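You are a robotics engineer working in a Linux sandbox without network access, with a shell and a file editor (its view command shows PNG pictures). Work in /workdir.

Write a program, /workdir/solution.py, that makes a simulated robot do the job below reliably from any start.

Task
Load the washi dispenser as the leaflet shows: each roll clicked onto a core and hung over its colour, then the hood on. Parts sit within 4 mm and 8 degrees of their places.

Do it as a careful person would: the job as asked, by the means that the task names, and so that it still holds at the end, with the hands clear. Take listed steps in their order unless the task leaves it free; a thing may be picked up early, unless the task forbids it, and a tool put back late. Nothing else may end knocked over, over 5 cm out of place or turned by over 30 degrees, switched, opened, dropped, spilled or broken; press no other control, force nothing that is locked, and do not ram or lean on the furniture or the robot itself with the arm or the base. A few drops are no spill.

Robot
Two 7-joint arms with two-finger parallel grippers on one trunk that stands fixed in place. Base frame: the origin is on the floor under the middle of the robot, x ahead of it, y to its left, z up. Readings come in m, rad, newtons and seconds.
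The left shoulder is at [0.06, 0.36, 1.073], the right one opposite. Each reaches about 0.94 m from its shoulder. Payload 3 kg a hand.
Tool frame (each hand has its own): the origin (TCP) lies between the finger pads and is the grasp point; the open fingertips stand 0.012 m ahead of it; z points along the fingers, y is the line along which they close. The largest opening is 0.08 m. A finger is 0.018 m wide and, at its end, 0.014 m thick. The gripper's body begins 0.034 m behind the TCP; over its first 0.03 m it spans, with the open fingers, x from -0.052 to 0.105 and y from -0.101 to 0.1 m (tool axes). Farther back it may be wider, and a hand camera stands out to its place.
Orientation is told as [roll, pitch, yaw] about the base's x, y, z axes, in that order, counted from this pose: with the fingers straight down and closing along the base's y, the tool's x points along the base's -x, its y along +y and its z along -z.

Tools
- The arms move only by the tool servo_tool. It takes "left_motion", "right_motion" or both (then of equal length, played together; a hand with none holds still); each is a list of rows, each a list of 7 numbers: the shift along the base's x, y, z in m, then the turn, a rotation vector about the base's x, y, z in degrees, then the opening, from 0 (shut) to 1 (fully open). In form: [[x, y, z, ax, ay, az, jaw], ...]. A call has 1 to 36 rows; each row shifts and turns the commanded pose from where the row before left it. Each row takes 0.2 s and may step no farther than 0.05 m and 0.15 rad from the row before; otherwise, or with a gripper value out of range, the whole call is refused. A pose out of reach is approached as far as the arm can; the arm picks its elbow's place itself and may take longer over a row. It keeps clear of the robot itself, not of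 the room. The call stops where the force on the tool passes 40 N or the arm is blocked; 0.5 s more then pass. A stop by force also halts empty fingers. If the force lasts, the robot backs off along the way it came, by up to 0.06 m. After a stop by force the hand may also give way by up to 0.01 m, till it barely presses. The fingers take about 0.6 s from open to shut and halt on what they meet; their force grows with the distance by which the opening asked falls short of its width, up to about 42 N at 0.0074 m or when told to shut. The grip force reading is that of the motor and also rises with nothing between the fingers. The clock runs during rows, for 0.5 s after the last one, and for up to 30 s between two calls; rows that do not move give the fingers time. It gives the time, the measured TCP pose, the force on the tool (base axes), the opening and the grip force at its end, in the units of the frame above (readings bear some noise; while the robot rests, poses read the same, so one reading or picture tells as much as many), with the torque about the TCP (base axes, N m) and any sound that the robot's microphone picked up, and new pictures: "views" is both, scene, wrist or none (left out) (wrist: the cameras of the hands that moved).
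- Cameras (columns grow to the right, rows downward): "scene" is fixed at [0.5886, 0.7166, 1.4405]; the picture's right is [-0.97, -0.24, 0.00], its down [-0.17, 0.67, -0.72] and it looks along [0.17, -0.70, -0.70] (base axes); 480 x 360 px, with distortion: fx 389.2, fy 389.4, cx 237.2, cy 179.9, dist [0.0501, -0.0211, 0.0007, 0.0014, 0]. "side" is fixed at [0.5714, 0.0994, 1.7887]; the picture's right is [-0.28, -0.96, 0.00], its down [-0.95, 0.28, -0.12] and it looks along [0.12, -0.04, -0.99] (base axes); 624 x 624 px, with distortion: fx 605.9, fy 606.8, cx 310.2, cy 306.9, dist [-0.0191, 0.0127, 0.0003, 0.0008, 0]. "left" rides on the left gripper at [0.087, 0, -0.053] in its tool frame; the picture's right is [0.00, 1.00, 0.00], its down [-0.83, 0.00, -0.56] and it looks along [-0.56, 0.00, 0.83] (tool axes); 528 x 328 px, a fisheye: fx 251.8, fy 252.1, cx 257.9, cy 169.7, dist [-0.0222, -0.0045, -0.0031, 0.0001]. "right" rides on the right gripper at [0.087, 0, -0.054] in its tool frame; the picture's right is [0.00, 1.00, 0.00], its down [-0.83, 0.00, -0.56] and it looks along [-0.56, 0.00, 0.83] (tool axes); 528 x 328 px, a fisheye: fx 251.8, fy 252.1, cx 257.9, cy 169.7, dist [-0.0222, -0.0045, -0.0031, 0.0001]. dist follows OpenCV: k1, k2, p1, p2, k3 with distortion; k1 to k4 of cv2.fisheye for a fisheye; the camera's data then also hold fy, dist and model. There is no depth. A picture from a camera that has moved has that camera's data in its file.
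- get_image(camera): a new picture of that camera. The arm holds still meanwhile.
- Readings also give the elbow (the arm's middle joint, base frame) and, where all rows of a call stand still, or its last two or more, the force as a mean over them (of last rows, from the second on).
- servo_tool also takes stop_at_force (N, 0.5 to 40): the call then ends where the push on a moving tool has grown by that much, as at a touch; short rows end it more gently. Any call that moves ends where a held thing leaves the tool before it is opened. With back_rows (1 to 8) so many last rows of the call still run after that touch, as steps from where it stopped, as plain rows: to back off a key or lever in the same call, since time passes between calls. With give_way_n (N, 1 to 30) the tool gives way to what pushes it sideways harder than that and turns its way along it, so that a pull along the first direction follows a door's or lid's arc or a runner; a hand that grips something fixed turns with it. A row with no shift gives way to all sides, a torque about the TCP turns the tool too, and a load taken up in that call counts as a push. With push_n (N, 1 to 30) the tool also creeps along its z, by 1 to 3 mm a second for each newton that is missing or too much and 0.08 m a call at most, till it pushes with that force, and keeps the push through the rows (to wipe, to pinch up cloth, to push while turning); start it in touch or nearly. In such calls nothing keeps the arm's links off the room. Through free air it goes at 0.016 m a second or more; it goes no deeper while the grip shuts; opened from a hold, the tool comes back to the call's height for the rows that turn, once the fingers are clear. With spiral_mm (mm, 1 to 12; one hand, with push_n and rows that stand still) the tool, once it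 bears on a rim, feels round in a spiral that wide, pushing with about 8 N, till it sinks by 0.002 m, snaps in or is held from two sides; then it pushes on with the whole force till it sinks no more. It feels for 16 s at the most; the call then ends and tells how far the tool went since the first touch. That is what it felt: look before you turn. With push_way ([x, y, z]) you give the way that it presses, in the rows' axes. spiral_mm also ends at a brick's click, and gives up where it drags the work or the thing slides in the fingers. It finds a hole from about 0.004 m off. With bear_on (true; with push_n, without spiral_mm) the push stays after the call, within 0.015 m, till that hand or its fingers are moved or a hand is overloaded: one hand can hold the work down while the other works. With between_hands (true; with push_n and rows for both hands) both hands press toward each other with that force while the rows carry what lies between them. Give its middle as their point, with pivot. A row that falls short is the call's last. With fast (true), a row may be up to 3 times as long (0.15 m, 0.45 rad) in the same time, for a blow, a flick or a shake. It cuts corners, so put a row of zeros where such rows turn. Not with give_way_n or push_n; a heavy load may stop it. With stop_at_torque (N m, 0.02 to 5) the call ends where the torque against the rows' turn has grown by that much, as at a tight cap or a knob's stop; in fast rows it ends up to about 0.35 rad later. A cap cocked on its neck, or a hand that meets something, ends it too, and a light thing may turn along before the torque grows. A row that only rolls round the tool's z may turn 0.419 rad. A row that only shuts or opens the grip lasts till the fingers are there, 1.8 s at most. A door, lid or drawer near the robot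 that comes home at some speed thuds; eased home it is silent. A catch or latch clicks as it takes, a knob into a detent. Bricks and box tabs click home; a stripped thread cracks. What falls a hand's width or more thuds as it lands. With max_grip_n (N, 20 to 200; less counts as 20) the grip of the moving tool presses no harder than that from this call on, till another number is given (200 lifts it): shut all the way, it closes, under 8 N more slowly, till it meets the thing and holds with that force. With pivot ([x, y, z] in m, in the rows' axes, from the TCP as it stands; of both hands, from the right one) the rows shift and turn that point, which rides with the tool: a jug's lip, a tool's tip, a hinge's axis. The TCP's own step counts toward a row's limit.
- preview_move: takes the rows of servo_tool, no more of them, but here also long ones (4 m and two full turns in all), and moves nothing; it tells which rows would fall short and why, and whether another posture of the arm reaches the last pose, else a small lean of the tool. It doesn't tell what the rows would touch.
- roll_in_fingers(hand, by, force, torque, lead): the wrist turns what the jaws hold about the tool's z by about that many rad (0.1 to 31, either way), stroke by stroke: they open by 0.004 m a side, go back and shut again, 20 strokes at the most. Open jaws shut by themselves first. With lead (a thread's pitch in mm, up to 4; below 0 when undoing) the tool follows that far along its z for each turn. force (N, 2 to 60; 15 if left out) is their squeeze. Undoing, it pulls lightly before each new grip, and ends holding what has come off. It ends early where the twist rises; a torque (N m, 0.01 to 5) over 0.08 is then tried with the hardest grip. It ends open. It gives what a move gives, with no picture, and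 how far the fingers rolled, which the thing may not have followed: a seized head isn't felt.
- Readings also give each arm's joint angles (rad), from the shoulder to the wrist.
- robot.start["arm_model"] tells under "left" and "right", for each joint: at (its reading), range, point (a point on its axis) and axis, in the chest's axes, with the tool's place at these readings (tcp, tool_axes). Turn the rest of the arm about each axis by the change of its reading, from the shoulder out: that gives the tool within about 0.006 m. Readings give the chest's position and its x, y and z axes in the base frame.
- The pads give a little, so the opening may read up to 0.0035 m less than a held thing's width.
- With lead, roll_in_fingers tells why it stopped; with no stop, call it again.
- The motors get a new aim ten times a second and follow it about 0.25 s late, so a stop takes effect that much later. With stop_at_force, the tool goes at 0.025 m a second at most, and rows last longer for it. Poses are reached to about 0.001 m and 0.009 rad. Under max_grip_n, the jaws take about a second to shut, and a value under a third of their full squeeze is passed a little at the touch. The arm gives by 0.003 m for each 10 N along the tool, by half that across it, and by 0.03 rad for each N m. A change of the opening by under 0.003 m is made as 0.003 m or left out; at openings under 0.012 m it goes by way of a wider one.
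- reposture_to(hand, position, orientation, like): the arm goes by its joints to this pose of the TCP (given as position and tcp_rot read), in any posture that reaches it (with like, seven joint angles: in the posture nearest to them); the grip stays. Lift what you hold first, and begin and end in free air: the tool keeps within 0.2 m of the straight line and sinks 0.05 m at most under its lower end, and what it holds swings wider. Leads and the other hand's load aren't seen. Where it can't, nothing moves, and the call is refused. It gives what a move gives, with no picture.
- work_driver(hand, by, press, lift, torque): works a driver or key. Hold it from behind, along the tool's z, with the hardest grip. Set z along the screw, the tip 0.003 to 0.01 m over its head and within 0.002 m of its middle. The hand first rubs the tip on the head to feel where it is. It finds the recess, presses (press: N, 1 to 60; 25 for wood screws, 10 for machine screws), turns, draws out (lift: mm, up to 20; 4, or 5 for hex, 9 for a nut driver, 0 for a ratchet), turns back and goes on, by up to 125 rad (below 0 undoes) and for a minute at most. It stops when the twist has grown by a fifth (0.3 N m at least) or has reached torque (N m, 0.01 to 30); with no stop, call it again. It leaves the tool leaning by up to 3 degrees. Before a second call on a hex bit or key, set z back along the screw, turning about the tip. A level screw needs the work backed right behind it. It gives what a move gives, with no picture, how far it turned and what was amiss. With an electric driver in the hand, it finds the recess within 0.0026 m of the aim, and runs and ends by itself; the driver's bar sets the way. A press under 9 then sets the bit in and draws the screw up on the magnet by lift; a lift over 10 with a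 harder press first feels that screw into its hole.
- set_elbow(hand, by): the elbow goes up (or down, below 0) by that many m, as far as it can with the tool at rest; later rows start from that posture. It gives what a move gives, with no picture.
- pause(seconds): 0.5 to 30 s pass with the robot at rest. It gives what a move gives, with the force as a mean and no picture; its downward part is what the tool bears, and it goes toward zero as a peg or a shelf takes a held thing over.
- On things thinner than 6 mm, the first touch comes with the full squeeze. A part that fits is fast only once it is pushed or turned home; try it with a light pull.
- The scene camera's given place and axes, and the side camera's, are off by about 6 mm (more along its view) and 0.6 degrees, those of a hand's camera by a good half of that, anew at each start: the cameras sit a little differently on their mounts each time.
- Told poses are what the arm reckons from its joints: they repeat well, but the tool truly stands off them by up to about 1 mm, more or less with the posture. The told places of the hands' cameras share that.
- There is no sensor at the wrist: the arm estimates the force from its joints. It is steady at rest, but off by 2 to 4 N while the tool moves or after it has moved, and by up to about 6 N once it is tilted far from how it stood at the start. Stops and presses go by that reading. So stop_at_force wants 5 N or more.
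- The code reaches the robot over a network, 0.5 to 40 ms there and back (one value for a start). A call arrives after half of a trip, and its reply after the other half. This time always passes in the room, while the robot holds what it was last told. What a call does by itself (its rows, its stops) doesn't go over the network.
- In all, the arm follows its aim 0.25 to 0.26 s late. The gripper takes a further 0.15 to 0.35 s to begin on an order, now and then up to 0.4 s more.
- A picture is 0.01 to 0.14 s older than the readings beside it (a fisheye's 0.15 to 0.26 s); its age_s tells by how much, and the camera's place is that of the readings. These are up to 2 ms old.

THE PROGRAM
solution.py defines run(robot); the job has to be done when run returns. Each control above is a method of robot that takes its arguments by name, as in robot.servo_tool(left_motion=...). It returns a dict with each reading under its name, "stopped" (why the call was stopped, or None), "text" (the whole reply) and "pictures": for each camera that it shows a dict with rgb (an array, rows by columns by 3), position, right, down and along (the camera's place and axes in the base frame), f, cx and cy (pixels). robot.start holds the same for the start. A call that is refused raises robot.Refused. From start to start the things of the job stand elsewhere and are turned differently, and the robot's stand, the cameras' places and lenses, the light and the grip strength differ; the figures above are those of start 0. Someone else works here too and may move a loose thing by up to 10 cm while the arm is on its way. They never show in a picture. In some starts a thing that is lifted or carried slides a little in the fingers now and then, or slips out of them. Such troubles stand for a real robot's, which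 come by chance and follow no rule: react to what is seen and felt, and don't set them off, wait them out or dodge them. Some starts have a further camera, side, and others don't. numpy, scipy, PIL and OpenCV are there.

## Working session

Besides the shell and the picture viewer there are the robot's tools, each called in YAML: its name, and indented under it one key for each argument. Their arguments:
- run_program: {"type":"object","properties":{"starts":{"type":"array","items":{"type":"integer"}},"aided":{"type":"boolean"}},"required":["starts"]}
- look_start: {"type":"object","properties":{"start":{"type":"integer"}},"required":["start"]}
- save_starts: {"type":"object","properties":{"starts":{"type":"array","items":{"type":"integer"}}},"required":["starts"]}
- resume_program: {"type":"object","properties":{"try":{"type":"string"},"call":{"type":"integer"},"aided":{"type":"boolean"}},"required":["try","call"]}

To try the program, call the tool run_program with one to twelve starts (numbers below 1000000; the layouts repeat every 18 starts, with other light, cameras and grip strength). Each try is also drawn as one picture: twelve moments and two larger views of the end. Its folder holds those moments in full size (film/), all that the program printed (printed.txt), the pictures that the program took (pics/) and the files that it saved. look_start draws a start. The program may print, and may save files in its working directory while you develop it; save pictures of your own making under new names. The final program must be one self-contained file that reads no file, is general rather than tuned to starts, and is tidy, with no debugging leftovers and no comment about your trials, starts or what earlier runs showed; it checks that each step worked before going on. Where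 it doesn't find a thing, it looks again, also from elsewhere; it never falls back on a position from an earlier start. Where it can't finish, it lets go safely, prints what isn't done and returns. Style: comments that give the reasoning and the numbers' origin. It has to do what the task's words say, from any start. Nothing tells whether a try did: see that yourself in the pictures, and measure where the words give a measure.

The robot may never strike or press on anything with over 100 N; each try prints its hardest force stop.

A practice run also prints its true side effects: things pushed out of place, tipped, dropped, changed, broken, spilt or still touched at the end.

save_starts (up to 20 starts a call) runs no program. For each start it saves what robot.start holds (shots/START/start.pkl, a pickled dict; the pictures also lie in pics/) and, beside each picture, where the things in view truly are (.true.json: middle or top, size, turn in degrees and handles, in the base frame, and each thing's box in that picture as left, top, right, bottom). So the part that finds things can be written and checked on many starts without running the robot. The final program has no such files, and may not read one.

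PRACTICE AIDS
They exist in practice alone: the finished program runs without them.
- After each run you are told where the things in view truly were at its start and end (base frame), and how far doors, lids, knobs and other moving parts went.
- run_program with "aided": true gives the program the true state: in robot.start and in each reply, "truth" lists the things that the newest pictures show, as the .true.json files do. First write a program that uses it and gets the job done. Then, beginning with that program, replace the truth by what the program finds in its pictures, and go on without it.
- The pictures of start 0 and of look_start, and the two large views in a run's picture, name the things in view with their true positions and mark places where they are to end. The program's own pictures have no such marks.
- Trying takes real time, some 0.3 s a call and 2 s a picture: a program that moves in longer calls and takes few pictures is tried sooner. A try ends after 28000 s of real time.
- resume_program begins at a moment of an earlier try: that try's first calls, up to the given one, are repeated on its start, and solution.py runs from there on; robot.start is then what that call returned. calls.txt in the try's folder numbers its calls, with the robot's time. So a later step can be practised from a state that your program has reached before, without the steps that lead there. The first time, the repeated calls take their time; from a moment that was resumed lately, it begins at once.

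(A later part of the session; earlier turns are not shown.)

View /workdir/v/m.png

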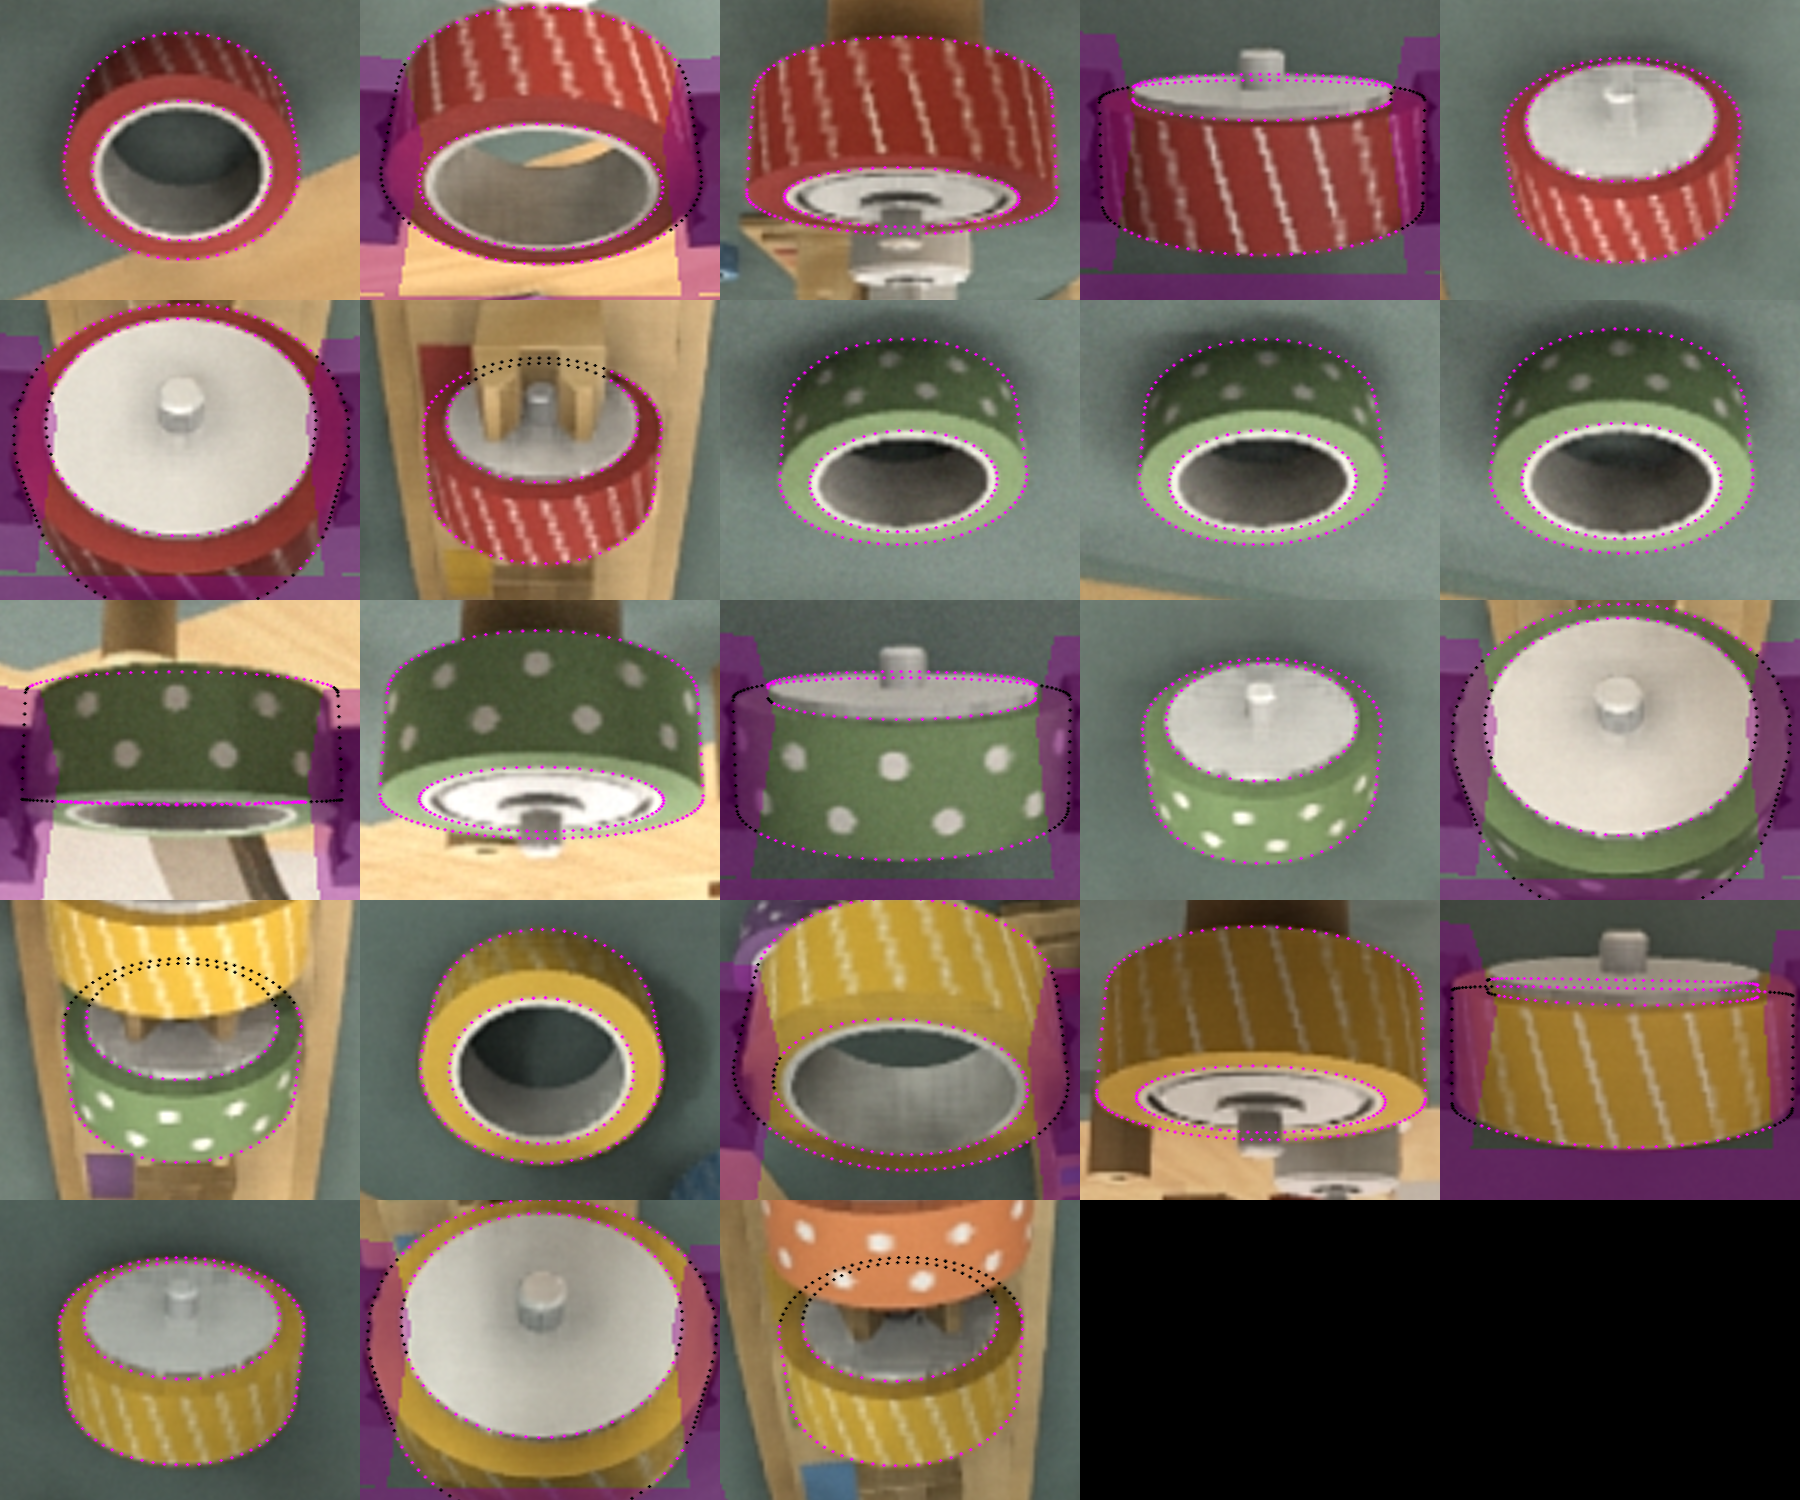

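```bash
cd /workdir && ls && wc -l src/*.py dev/*.py && cat src/a_head.py src/b_arm.py
```

```text
dev
pics
runs
shots
solution.py
src
start0
v
   130 src/a_head.py
   164 src/b_arm.py
   127 src/c_things.py
   201 src/d_plan.py
   214 src/e_vision.py
   146 src/f_eyes.py
   243 src/g_job.py
    50 dev/base.py
    47 dev/base2.py
    22 dev/cam.py
    14 dev/collect.py
    48 dev/colstat.py
    26 dev/e1.py
    44 dev/e2.py
    37 dev/e3.py
    53 dev/eyes_true.py
    49 dev/fit1.py
    33 dev/kin.py
    25 dev/log.py
    61 dev/mock.py
    14 dev/mont.py
    32 dev/obs.py
    18 dev/rect0.py
    51 dev/vis.py
    12 dev/zoom.py
  1861 total
"""Loads the washi dispenser: six rolls, each clicked onto a core and hung over its colour, then the hood.

A roll lies flat and has to end upright, but hand and camera only clear the board within about 45 degrees of
straight down. So the quarter turn is made in two halves: the roll is pressed onto a core, taken again with the hand
leaning one way, stood on its rim with the hand leaning the other way, and taken from above to be hung. Every step
starts from what the hand cameras show of the roll, so one that was moved or has slipped is taken up where it is.

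Poses are 4 x 4 matrices in the base frame; lengths are in metres, angles in degrees unless they are joint angles.
"""
from dataclasses import dataclass

import cv2
import numpy as np
from scipy.spatial.transform import Rotation

# ---------------------------------------------------------------------------------------------------------------------
# Sizes of the parts, measured in close pictures of them. Where the parts are is found anew in every run.
# ---------------------------------------------------------------------------------------------------------------------
MM = 0.001
COLOURS = ("red", "orange", "yellow", "green", "blue", "purple")    # the leaflet's order, and that of the bays

BOARD_HALF = (155 * MM, 360 * MM)       # half its depth and half its length
BOARD_THICK = 9 * MM

# Roll and core share one frame: the origin in the roll's middle, z along the axle, away from the core's flange.
ROLL_R, ROLL_HALF = 22 * MM, 7.5 * MM
BORE_R, CARD_R = 15 * MM, 16.7 * MM     # inside and outside of the white card ring
FLANGE_R, FLANGE_Z = 17.5 * MM, -9 * MM
HUB_R, HUB_TOP = 14.7 * MM, 8 * MM
PIN_Z = 14 * MM                         # the axle pins end this far from the middle
POST_R, POST_TOP = 12 * MM, 32 * MM     # above the board
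SEAT_Z = 41 * MM                        # middle of a core on its post, above the board

# Dispenser frame: the origin under its middle, y along it toward the red end, the colour patches on the -x side.
PLATE = (37 * MM, 106.5 * MM, 7 * MM)   # half width, half length, height of the top
PLINTH = (28.65 * MM, 98.5 * MM, 12 * MM)
UPRIGHT = (12 * MM, 5.5 * MM, 47 * MM)
BAY_PITCH = 31.2 * MM
BAY_Y = (2.5 - np.arange(6)) * BAY_PITCH
AXLE_Z = 37.4 * MM
PATCH_X, PATCH_HALF = -17.7 * MM, 9 * MM

# Hood frame: the origin in the middle of the knob's head, y along the hood.
HOOD_HALF = (33 * MM, 102.5 * MM)
HOOD_FOOT, HOOD_ROOF = -72.5 * MM, -12.5 * MM
KNOB_R, KNOB_HALF = 10 * MM, 6.5 * MM


class Unfinished(Exception):
    """The job cannot be carried on."""


# ---------------------------------------------------------------------------------------------------------------------
# Poses
# ---------------------------------------------------------------------------------------------------------------------
X, Y, Z = np.eye(3)
DOWN = np.diag([-1.0, 1.0, -1.0, 1.0])      # the tool at zero roll, pitch and yaw


def shift(position):
    pose = np.eye(4)
    pose[:3, 3] = position
    return pose


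def spin(axis, degrees):
    pose = np.eye(4)
    pose[:3, :3] = cv2.Rodrigues(np.asarray(axis, float) * np.radians(degrees))[0]
    return pose


def raised(pose, height):
    """One pose or many, moved straight up."""
    pose = np.array(pose)
    pose[..., 2, 3] += height
    return pose


def apply(pose, points):
    """Points (n x 3) of the frame `pose` in the outer frame; with many poses, for each of them."""
    return points @ np.swapaxes(pose[..., :3, :3], -1, -2) + pose[..., None, :3, 3]


def upright(position, azimuth=0.0, tilt=0.0):
    """A frame whose z leans by `tilt` toward `azimuth`; its y stays level."""
    return shift(position) @ spin(Z, azimuth) @ spin(Y, tilt)


def around(position, axis):
    """The frame of a round thing from its middle and its axis."""
    return upright(position, np.degrees(np.arctan2(axis[1], axis[0])), angle(axis, Z))


def unit(vectors):
    return vectors / (np.linalg.norm(vectors, axis=-1, keepdims=True) + 1e-12)


def angle(a, b):
    return np.degrees(np.arctan2(np.linalg.norm(np.cross(a, b), axis=-1), np.sum(a * b, axis=-1)))


def distance(a, b):
    return np.linalg.norm(a[..., :3, 3] - b[..., :3, 3], axis=-1)


def rotation_between(a, b):
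    """The rotation vector (rad, outer axes) that turns pose a into pose b."""
    turn = b[..., :3, :3] @ np.swapaxes(a[..., :3, :3], -1, -2)
    return Rotation.from_matrix(turn.reshape(-1, 3, 3)).as_rotvec().reshape(turn.shape[:-1])


def blend(a, b, shares):
    """The poses at these shares of the straight way from a to b."""
    shares = np.asarray(shares, float)[:, None]
    poses = np.tile(a, (len(shares), 1, 1))
    poses[:, :3, 3] += shares * (b[:3, 3] - a[:3, 3])
    poses[:, :3, :3] = Rotation.from_rotvec(shares * rotation_between(a, b)).as_matrix() @ a[:3, :3]
    return poses


def grid(*axes):
    """All combinations of the values, one a row."""
    return np.stack(np.meshgrid(*axes, indexing="ij"), axis=-1).reshape(-1, len(axes))


def circle(radius, z, count=24):
    turn = np.arange(count) * 2 * np.pi / count
    return np.stack([radius * np.cos(turn), radius * np.sin(turn), np.full(count, z)], axis=1)


# ---------------------------------------------------------------------------------------------------------------------
# The arms
# ---------------------------------------------------------------------------------------------------------------------
FULL_OPENING = 80 * MM
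ROW_STEP, ROW_TURN, ROWS_A_CALL = 45 * MM, 0.14, 36     # a little inside servo_tool's limits for a row


class Chain:
    """The kinematics of one arm, from robot.start["arm_model"]. All methods take many postures or poses at once."""

    def __init__(self, start, side):
        model = start["arm_model"][side]
        chest = shift(start["chest position"])
        chest[:3, :3] = np.transpose(start["chest axes"])
        self.rest = np.array(model["at"])
        self.low, self.high = np.transpose(model["range"])
        self.points = apply(chest, np.array(model["point"]))
        axes = np.array(model["axis"]) @ chest[:3, :3].T
        self.axes = axes / np.linalg.norm(axes, axis=1, keepdims=True)
        self.skews = np.cross(np.eye(3)[None], self.axes[:, None])
        tool = shift(model["tcp"])
        tool[:3, :3] = Rotation.from_matrix(np.transpose(model["tool_axes"])).as_matrix()
        self.tool = chest @ tool

    def forward(self, q):
        """The tool's pose, and the point and axis of every joint."""
        frame = np.tile(np.eye(4), (len(q), 1, 1))
        joint = frame.copy()
        points, axes = np.empty((2, len(q), 7, 3))
        for i, (point, skew) in enumerate(zip(self.points, self.skews)):
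            points[:, i] = frame[:, :3, :3] @ point + frame[:, :3, 3]
            axes[:, i] = frame[:, :3, :3] @ self.axes[i]
            change = (q[:, i] - self.rest[i])[:, None, None]
            joint[:, :3, :3] = np.eye(3) + np.sin(change) * skew + (1 - np.cos(change)) * (skew @ skew)
            joint[:, :3, 3] = point - joint[:, :3, :3] @ point
            frame = frame @ joint
        return frame @ self.tool, points, axes

    def step(self, q, goals, wish=0.0):
        """One least-squares step toward the goals; `wish` is followed as far as it leaves the tool at rest."""
        tool, points, axes = self.forward(q)
        error = np.hstack([goals[:, :3, 3] - tool[:, :3, 3], rotation_between(tool, goals)])
        columns = np.concatenate([np.cross(axes, tool[:, None, :3, 3] - points), axes], axis=2)
        jacobian = np.swapaxes(columns, 1, 2)
        wish = np.broadcast_to(wish, q.shape)
        rest = error[..., None] - jacobian @ wish[..., None]
        change = wish + (columns @ np.linalg.solve(jacobian @ columns + 2e-4 * np.eye(6), rest))[..., 0]
        return q + change * np.minimum(1, 0.4 / (np.abs(change).max(axis=1, keepdims=True) + 1e-9))

    def margin(self, q, goals):
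        """How far (rad) the nearest joint is from its limit; -1 where the posture misses its goal."""
        tool = self.forward(q)[0]
        reached = (distance(tool, goals) < 1.5 * MM) & (np.linalg.norm(rotation_between(tool, goals), axis=1) < 0.01)
        room = np.minimum(q - self.low, self.high - q)
        room[:, 3] = np.minimum(room[:, 3], q[:, 3] - 0.55)     # the elbow is straight at 0.47 rad
        return np.where(reached, room.min(axis=1), -1.0)

    def solve(self, goals):
        """A comfortable posture for each goal, and its margin: the elbow up and all joints away from their limits."""
        q = np.tile(self.rest, (len(goals), 1))
        middle, half = (self.low + self.high) / 2, (self.high - self.low) / 2
        for count in range(24):
            # The last joint turns about the tool's z, so it is set outright; this picks its turn within the range.
            tool, _, axes = self.forward(q)
            x_now, x_goal = tool[:, :3, 0], goals[:, :3, 0]
            twist = np.arctan2(np.sum(np.cross(x_now, x_goal) * axes[:, 6], axis=1), np.sum(x_now * x_goal, axis=1))
            q[:, 6] = (q[:, 6] + twist - middle[6] + np.pi) % (2 * np.pi) + middle[6] - np.pi
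            wish = -0.6 * ((q - middle) / half) ** 7
            wish[:, 2] -= 0.3 * q[:, 2]
            q = np.clip(self.step(q, goals, wish if count < 20 else 0.0), self.low, self.high)
        return q, self.margin(q, goals)

    def follow(self, q, path):
        """The postures along a path of poses, and the least margin. The servo, too, takes the least joint motion."""
        postures = []
        for goal in path:
            q = self.step(self.step(q[None], goal[None]), goal[None])[0]
            postures.append(q)
        postures = np.array(postures)
        return postures, self.margin(postures, path).min()

    def spheres(self, q):
        """Middles (postures x 11 x 3) and radii of balls that cover the arm from the upper arm to the hand."""
        tool, points, _ = self.forward(q)
        shoulder, elbow, wrist = points[:, 1], points[:, 3], points[:, 5]
        along = [(shoulder + elbow) / 2] + [elbow + share * (wrist - elbow) for share in (0, 0.25, 0.5, 0.75, 1)]
        hand = apply(tool, np.array([[0, 0, -200], [0, 0, -110], [0, 65, -65], [0, -65, -65], [70, 0, -65]]) * MM)
        middles = np.concatenate([np.stack(along, axis=1), hand], axis=1)
        return middles, np.array([90, 100, 85, 80, 85, 90, 65, 55, 55, 55, 50]) * MM


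def way(start, stops, step=ROW_STEP):
    """Poses one row apart that go through the stops in straight lines, easing in and out of each."""
    poses = []
    for stop in stops:
        size = max(distance(start, stop) / step, np.linalg.norm(rotation_between(start, stop)) / ROW_TURN)
        if size > 1e-4:
            time = np.linspace(0, 1, int(np.ceil(1.5 * size)) + 1)[1:]      # the easing peaks at 1.5 times the mean
            poses.extend(blend(start, stop, time * time * (3 - 2 * time)))
        start = stop
    return np.array(poses or [start])


class Arm:
    """One arm. Rows count from the commanded pose, which no reading tells, so `aim` keeps track of it."""

    def __init__(self, robot, side):
        self.robot, self.side = robot, side
        self.chain = Chain(robot.start, side)
        self.read(robot.start)
        self.aim = self.pose
        self.opening = min(self.width, FULL_OPENING)
        self.mount = None       # the hand camera's pose in the tool frame

    def read(self, reply):
        self.pose = shift(reply[self.side + "_position"])
        self.pose[:3, :3] = Rotation.from_euler("xyz", reply[self.side + "_tcp_rot"]).as_matrix() @ DOWN[:3, :3]
        self.q = np.array(reply[self.side + "_joint angles"])
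        self.width = reply[self.side + "_grip_width"]
        self.force = np.array(reply[self.side + "_ft_force"])
        self.stopped = reply["stopped"]
        self.text = reply["text"]

    def play(self, poses, **options):
        """Runs the poses as rows. Returns False if a call was stopped."""
        for first in range(0, len(poses), ROWS_A_CALL):
            part = poses[first:first + ROWS_A_CALL]
            before = np.concatenate([self.aim[None], part[:-1]])
            rows = np.column_stack([part[:, :3, 3] - before[:, :3, 3], np.degrees(rotation_between(before, part)),
                                    np.full(len(part), self.opening / FULL_OPENING)])
            self.read(self.robot.servo_tool(**{self.side + "_motion": rows.tolist()}, **options))
            self.aim = self.pose if self.stopped else part[-1]      # a stop draws the command back to the tool
            if self.stopped:
                return False
        return True

    def move(self, *stops, step=ROW_STEP):
        """Goes through free air and comes to rest. Returns whether it arrived."""
        for _ in range(2):
            poses = way(self.aim, stops, step)
            if not self.play(np.concatenate([poses, poses[-1:], poses[-1:]])):      # two still rows to settle
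                return False
            if distance(self.pose, self.aim) < 2.5 * MM and np.linalg.norm(rotation_between(self.pose, self.aim)) < 0.02:
                # The tool rests within 1 mm of the command, by chance on either side: a share of the gap is real.
                self.aim = blend(self.aim, self.pose, [0.3])[0]
                return True
            self.aim, stops = self.pose, stops[-1:]
        return False

    def feel(self, goal, force):
        """Goes slowly toward the goal until the push has grown by `force`. Returns whether it met something."""
        return not self.play(way(self.aim, [goal]), stop_at_force=force)

    def jaws(self, opening):
        self.opening = opening
        self.play(self.aim[None])

    def reposture(self, goal, like):
        orientation = Rotation.from_matrix(goal[:3, :3] @ DOWN[:3, :3]).as_euler("xyz")
        self.read(self.robot.reposture_to(hand=self.side, position=goal[:3, 3].tolist(),
                                          orientation=orientation.tolist(), like=like.tolist()))
        self.aim = self.pose
```

```bash
cd /workdir && cat src/c_things.py src/d_plan.py
```

```text
# ---------------------------------------------------------------------------------------------------------------------
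# The things, as the planner needs them
# ---------------------------------------------------------------------------------------------------------------------
def block(frame, half_x, half_y, top, radius=0.0):
    """An upright obstacle under the frame, `top` higher than its origin."""
    yaw = np.arctan2(-frame[0, 1], frame[1, 1])
    return frame[0, 3], frame[1, 3], yaw, half_x, half_y, radius, frame[2, 3] + top


class Roll:
    opening = 64 * MM       # 10 mm to spare on either side
    width = 2 * ROLL_R
    symmetry = 10           # any of the hand's turns will do
    least_back = 3 * MM
    hover = 48 * MM         # held this far over its place, it hides neither a core nor a bay

    def __init__(self, colour):
        self.colour, self.name = colour, colour + " roll"
        self.pose = None
        self.cored = False
        self.hung = False

    def outline(self):
        pins = [(0, 0, -PIN_Z), (0, 0, PIN_Z)] if self.cored else np.empty((0, 3))
        return np.vstack([circle(ROLL_R, -ROLL_HALF, 12), circle(ROLL_R, ROLL_HALF, 12), pins])

    def block(self):
        frame = around(self.pose[:3, 3], self.pose[:3, 2])
        cos, sin = abs(frame[2, 2]), abs(frame[2, 0])
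        half_x = ROLL_R * cos + (ROLL_HALF + MM) * sin
        top = (self.outline() @ frame[2, :3]).max()
        return block(frame, half_x, ROLL_R, top, min(half_x, ROLL_R) * cos)

    @staticmethod
    def ground(scene, frames, points):
        """The height of what the fingertips must stay over."""
        return scene.floor_height(points, margin=4 * MM)


class Hood:
    name = "hood"
    opening = 46 * MM
    width = 2 * KNOB_R
    symmetry = 180
    least_back = 0.0
    hover = 65 * MM         # its rim is then 12 mm over the hung rolls

    def __init__(self):
        self.pose = None

    @staticmethod
    def outline():
        return grid((-HOOD_HALF[0], 0, HOOD_HALF[0]), np.linspace(-HOOD_HALF[1], HOOD_HALF[1], 13), (HOOD_FOOT,))

    def blocks(self):
        tilt = np.hypot(*self.pose[2, :2])
        body = self.pose @ shift((0, 0, (HOOD_FOOT + HOOD_ROOF) / 2))
        return [block(body, HOOD_HALF[0] + 30 * MM * tilt, HOOD_HALF[1], (HOOD_ROOF - HOOD_FOOT) / 2 + 35 * MM * tilt),
                block(self.pose, KNOB_R, KNOB_R, KNOB_HALF, KNOB_R)]

    @staticmethod
    def ground(scene, frames, points):
        """The height of the roof under the fingertips."""
        normal, roof = frames[..., None, :3, 2], apply(frames, np.array([[0, 0, HOOD_ROOF]]))
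        return points[..., 2] - np.sum((points - roof) * normal, axis=-1) / normal[..., 2]


class Scene:
    """Where the program believes things to be."""

    def __init__(self):
        self.board = None       # the middle of its top, y toward the cores
        self.dispenser = None
        self.posts = []         # the frame that a core has on each post
        self.cores = []         # the frames of the cores that are still free
        self.rolls = [Roll(colour) for colour in COLOURS]
        self.hood = Hood()

    def bay(self, roll):
        """The roll's frame when it hangs. The leaflet shows every flange toward the red end."""
        return self.dispenser @ upright((0, BAY_Y[COLOURS.index(roll.colour)], AXLE_Z), -90, 90)

    def hood_seat(self):
        return self.dispenser @ shift((0, 0, PLATE[2] - HOOD_FOOT))

    def floor_height(self, points, margin=0.0):
        """The height of the board or the table under the points."""
        local = (points - self.board[:3, 3]) @ self.board[:3, :2]
        return self.board[2, 3] - BOARD_THICK * np.any(np.abs(local) > np.add(BOARD_HALF, margin), axis=-1)

    def floor(self):
        return [block(self.board, *BOARD_HALF, 0), block(self.board, 2, 2, -BOARD_THICK)]

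    def room(self):
        """Fences: the table ends at a wall 0.24 m right of the board, and the leaflet leans back behind the board."""
        fences = [block(self.board @ shift((0, -BOARD_HALF[1] - 0.235 - 1, 0)), 2, 1, 2)]
        for top in np.arange(1, 5) * 0.065:     # four steps up the leaflet, which goes back by half its height
            fences.append(block(self.board @ shift((BOARD_HALF[0] + 0.07 + top / 2 + 0.5, 0, 0)), 0.5, 0.35, top))
        return fences

    def blocks(self, without=None):
        """What stands on board and table. Until all is found, anything may stand anywhere, as tall as the hood."""
        if self.dispenser is None:
            return [block(self.board, 1, 1, KNOB_HALF - HOOD_FOOT + PLATE[2])]
        blocks = [block(self.dispenser, *PLATE[:2], PLINTH[2]),
                  block(self.dispenser, UPRIGHT[0], 3 * BAY_PITCH + UPRIGHT[1], UPRIGHT[2])]
        blocks += [block(post, POST_R, POST_R, POST_TOP - SEAT_Z, POST_R) for post in self.posts]
        for core in self.cores:
            blocks += [block(core, FLANGE_R, FLANGE_R, ROLL_HALF + MM, FLANGE_R), block(core, 7 * MM, 7 * MM, PIN_Z)]
        blocks += [roll.block() for roll in self.rolls if roll is not without and roll.pose is not None]
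        if self.hood is not without and self.hood.pose is not None:
            blocks += self.hood.blocks()
        return blocks

    def screens(self, without=None):
        """What hides things from the cameras."""
        blocks = [block(self.dispenser, UPRIGHT[0], 3 * BAY_PITCH + UPRIGHT[1], UPRIGHT[2])]
        return blocks + [roll.block() for roll in self.rolls if roll is not without and roll.pose is not None]

    def free_spots(self, thing, near, room):
        """(cost, position) of spots on the board with that much room around them; the nearer, the cheaper."""
        spots = apply(self.board, grid(np.arange(-0.12, 0.121, 0.02), np.arange(-0.32, 0.321, 0.02), (0,)))
        gap = clearance(spots[:, None], self.blocks(without=thing))
        cost = np.linalg.norm(spots[:, :2] - near[:2], axis=1) / 0.1 + shortfall(gap, room + 25 * MM, room)
        return [(each, spot) for each, spot in zip(cost, spots) if np.isfinite(each)]


# ---------------------------------------------------------------------------------------------------------------------
# Choosing grips and ways
# ---------------------------------------------------------------------------------------------------------------------
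TURNS = np.arange(-180, 180, 10)        # the hand's turn about the axis of what it takes
HOVER = 55 * MM                         # from this far over a grip the camera has the thing in its middle
PARKED = {"left": shift((0.36, 0.34, 1.10)) @ DOWN, "right": shift((0.36, -0.34, 1.10)) @ DOWN}


def finger_points(opening):
    """Points on both fingers in the tool frame: 18 mm wide, 14 mm thick at the tip and thicker toward the hand."""
    x, side, outer, z = grid((-9, 0, 9), (-1, 1), (0, 1), (12, 0, -12, -24)).T
    return np.stack([x * MM, side * (opening / 2 + outer * (17 - z / 4) * MM), z * MM], axis=1)


def hand_points():
    """Points on the rest of the hand in the tool frame: its body, the box on its back, the camera and the wrist."""
    across = np.linspace(-104, 104, 15)
    camera = [(x, y, z) for x, z in ((94, -49), (111, -71), (92, -84), (75, -61), (55, -78)) for y in (-15, 0, 15)]
    return np.vstack([grid((-20, 0, 20), across, (-35,)), grid((-28, 28), across[::2], (-70,)),
                      grid((-30, -52), (-20, 0, 20), (-45, -81)), camera, circle(45, -108, 12)]) * MM


HAND = hand_points()


def clearance(points, blocks):
    """The least gap between sets of points (... x n x 3) and upright blocks with rounded corners."""
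    least = np.full(points.shape[:-2], np.inf)
    for x, y, yaw, half_x, half_y, radius, top in blocks:
        dx, dy, c, s = points[..., 0] - x, points[..., 1] - y, np.cos(yaw), np.sin(yaw)
        u, v = np.abs(dx * c + dy * s) - half_x + radius, np.abs(dy * c - dx * s) - half_y + radius
        beside = np.hypot(np.maximum(u, 0), np.maximum(v, 0)) + np.minimum(np.maximum(u, v), 0) - radius
        least = np.minimum(least, np.maximum(beside, points[..., 2] - top).min(axis=-1))
    return least


def shortfall(value, good, least):
    """A cost that is 0 from `good` on, 1 at `least` and endless below that."""
    return np.where(value < least, np.inf, (np.maximum(good - value, 0) / (good - least)) ** 2)


@dataclass
class Plan:
    """How one arm takes a thing and where it sets it down."""
    arm: Arm
    cost: float
    grip: np.ndarray        # the tool in the thing's frame
    target: np.ndarray      # where the thing goes
    take: np.ndarray        # the tool as it takes the thing ...
    put: np.ndarray         # ... and as it lets go
    q: np.ndarray           # the posture for `take`
    height: float = 0.0     # of the tool while it carries

    def stops(self):
        """The corners of the way from taking to letting go."""
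        return [raised(pose, self.height - pose[2, 3]) for pose in (self.take, self.put)] + [self.put]


class Planner:
    """Rates grips by the room that hand and arm have, and by how far the joints are from their limits."""

    def __init__(self, arms, scene):
        self.arms, self.scene = arms, scene
        # One arm works at a time, so each has to clear the other only where that one is parked.
        self.parked = {arm: arm.chain.solve(PARKED[arm.side][None])[0][0] for arm in arms}

    def other(self, arm):
        return self.arms[1 - self.arms.index(arm)]

    def arm_clearance(self, arm, q):
        middles, radii = arm.chain.spheres(q)
        other = self.other(arm)
        others, other_radii = other.chain.spheres(self.parked[other][None])
        between = np.linalg.norm(middles[:, :, None] - others[0], axis=3) - radii[:, None] - other_radii
        # The hand's own points are finer than its balls, so only the arm above it is held against the room.
        room = clearance(middles[:, :7, None], self.scene.room()) - radii[:7]
        return np.minimum(between.min(axis=(1, 2)), room.min(axis=1))

    def backed_off(self, tools, thing, frames):
        """The tool poses drawn back along the fingers until the tips are 2.5 mm over whatever lies under them."""
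        tips = finger_points(thing.opening)
        tips = apply(tools, tips[tips[:, 2] > 10 * MM])
        lack = (thing.ground(self.scene, frames, tips) + 2.5 * MM - tips[..., 2]).max(axis=-1)
        tools = np.array(tools)
        along = tools[..., :3, 2]
        tools[..., :3, 3] -= along * np.maximum(lack / np.maximum(-along[..., 2], 0.3), thing.least_back)[..., None]
        return tools

    def rate(self, arm, thing, frames, leans):
        """Cost, posture and tool pose (frames x leans x turns) of every way to hold `thing` at each of the frames."""
        grips = np.array([[spin(Z, turn) @ spin(Y, lean) @ DOWN for turn in TURNS] for lean in leans])
        frames = np.asarray(frames)[:, None, None]
        tools = self.backed_off(frames @ grips, thing, frames)
        # Past 56 degrees from straight down the hand meets the board; the jaws stay about level so both tips clear.
        slant = np.abs(90 - angle(tools[..., :3, 1], Z))
        cost = np.where((angle(tools[..., :3, 2], -Z) < 56) & (slant < 21), 0.06 * slant, np.inf)
        cost += np.array(list(leans.values()))[:, None] + 0.1 * (distance(tools, frames) / (4 * MM)) ** 2

        live = np.isfinite(cost)
        hand, fingers = apply(tools[live], HAND), apply(tools[live], finger_points(thing.opening))
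        blocks = self.scene.blocks(without=thing)
        gap = np.minimum(clearance(fingers, blocks), clearance(hand, blocks + self.scene.floor()))
        cost[live] += 5 * shortfall(gap, 14 * MM, 2.5 * MM)
        cost[live] += 3 * shortfall(clearance(np.hstack([hand, fingers]), self.scene.room()), 50 * MM, 0)

        live = np.isfinite(cost)
        q = np.zeros(cost.shape + (7,))
        if live.any():
            q[live], margin = arm.chain.solve(tools[live])
            cost[live] += 3 * shortfall(margin, 0.35, 0.06) + 3 * shortfall(self.arm_clearance(arm, q[live]), 0.04, 0)
            cost += 0.1 * (q[..., 6] + 0.5) ** 2        # of equal grips, the one that leaves the wrist mid-range
        return cost, q, tools

    def ease(self, thing, frames, leans, arms=None):
        """For each frame, the cost of the best way to hold the thing there."""
        return np.min([self.rate(arm, thing, frames, leans)[0].min(axis=(1, 2)) for arm in arms or self.arms], axis=0)

    def plan(self, thing, leans, targets, then=None):
        """The best way to bring the thing to one of the targets, given as (cost, frame), or None.

        `leans` maps each angle allowed between the fingers and the thing's axis to its cost; `then` gives the cost of
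        the next step for some frames.
        """
        targets = sorted(targets, key=lambda target: target[0])
        takes = {arm: self.rate(arm, thing, [thing.pose], leans) for arm in self.arms}
        # A round thing can be set down at any turn about its axis; the hood only one way round or the other.
        mismatch = np.where((TURNS[:, None] - TURNS) % thing.symmetry == 0, 0, np.inf)
        cheapest = min(cost.min() for cost, _, _ in takes.values())
        best = None
        for first in range(0, len(targets), 12):
            prior, frames = map(np.array, zip(*targets[first:first + 12]))
            if np.isinf(cheapest) or best and best.cost < cheapest + prior[0] + 2:
                break
            prior = prior + (then(frames) if then else 0)
            for arm, (take_cost, take_q, take) in takes.items():
                usable = np.isfinite(take_cost[0]).any(axis=1)
                if not usable.any():
                    continue
                take_cost, take_q, take = take_cost[0, usable], take_q[0, usable], take[0, usable]
                put_cost, put_q, put = self.rate(arm, thing, frames, {lean: 0 for lean in np.array(list(leans))[usable]})
                effort = np.linalg.norm(take_q[None, :, :, None] - put_q[:, :, None], axis=-1)
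                cost = prior[:, None, None, None] + take_cost[..., None] + put_cost[:, :, None] + mismatch + 0.3 * effort
                for f, lean, a, b in zip(*np.unravel_index(np.argsort(cost, axis=None)[:25], cost.shape)):
                    if cost[f, lean, a, b] >= (best.cost if best else np.inf):
                        break
                    grip = np.linalg.inv(thing.pose) @ take[lean, a]
                    plan = Plan(arm, cost[f, lean, a, b], grip, frames[f], take[lean, a],
                                frames[f] @ spin(Z, TURNS[b] - TURNS[a]) @ grip, take_q[lean, a])
                    if self.set_height(plan, thing):
                        best = plan
        return best

    def set_height(self, plan, thing):
        """Finds the lowest height at which the thing can be carried, since a slip from low down does least harm."""
        points = np.vstack([HAND, finger_points(thing.opening), apply(np.linalg.inv(plan.grip), thing.outline())])
        lowest = max(plan.take[2, 3] + 25 * MM, plan.put[2, 3] + thing.hover)
        for plan.height in lowest + np.arange(0, 0.13, 0.01):
            stops = plan.stops()
            across = apply(way(stops[0], stops[1:2], step=15 * MM), points)
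            if clearance(across, self.scene.blocks(without=thing) + self.scene.floor()).min() > 10 * MM:
                return (clearance(across, self.scene.room()).min() > 0
                        and self.can_follow(plan.arm, plan.q, way(plan.take, stops, step=0.08), 0.04))
        return False

    def can_follow(self, arm, q, path, least_margin):
        postures, margin = arm.chain.follow(q, path)
        return margin > least_margin and self.arm_clearance(arm, postures).min() > 0

    def free_way(self, arm, goal, q_goal, onward=()):
        """Stops on which the empty hand gets to the goal by plain rows and can go on from there, or None."""
        points = np.vstack([HAND, finger_points(arm.opening)])
        lowest = max(arm.aim[2, 3], goal[2, 3])
        for height in lowest + np.arange(0, 0.13, 0.02):
            stops = [raised(pose, height - pose[2, 3]) for pose in (arm.aim, goal)] + [goal]
            across = apply(way(stops[0], stops[1:2], step=20 * MM), points)
            if clearance(across, self.scene.blocks() + self.scene.floor()).min() > 15 * MM:
                path = way(arm.aim, stops, step=0.08)
                postures, _ = arm.chain.follow(arm.q, path)
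                # Plain rows let the elbow wander; half a radian off the planned posture is where it is put right.
                if (np.abs(postures[-1] - q_goal).max() < 0.5 and clearance(across, self.scene.room()).min() > 0
                        and self.can_follow(arm, arm.q, np.concatenate([path, way(goal, onward, step=0.08)]), 0.1)):
                    return stops
                return None
        return None

    def viewpoint(self, arm, point, yaw, lean, reach):
        """A tool pose and posture whose camera looks at the point from `reach` away, or from as near as can be."""
        tool = spin(Z, yaw) @ spin(Y, lean) @ DOWN
        camera = tool @ arm.mount
        tool = shift(point - reach * camera[:3, 2] - camera[:3, 3]) @ tool
        shifts = grid(np.arange(-0.24, 0.121, 0.03), np.arange(-0.15, 0.151, 0.05), (0, 0.03, 0.06))
        tools = np.array([shift(each) @ tool for each in shifts])
        q, margin = arm.chain.solve(tools)
        points = apply(tools, np.vstack([HAND, finger_points(FULL_OPENING)]))
        gap = clearance(points, self.scene.blocks() + self.scene.floor() + self.scene.room())
        cost = (np.linalg.norm(shifts, axis=1) / 0.05 + shortfall(margin, 0.3, 0.1) + shortfall(gap, 0.03, 0.018)
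                + shortfall(self.arm_clearance(arm, q), 0.04, 0.01))
        best = np.argmin(cost)
        return cost[best], tools[best], q[best]
```

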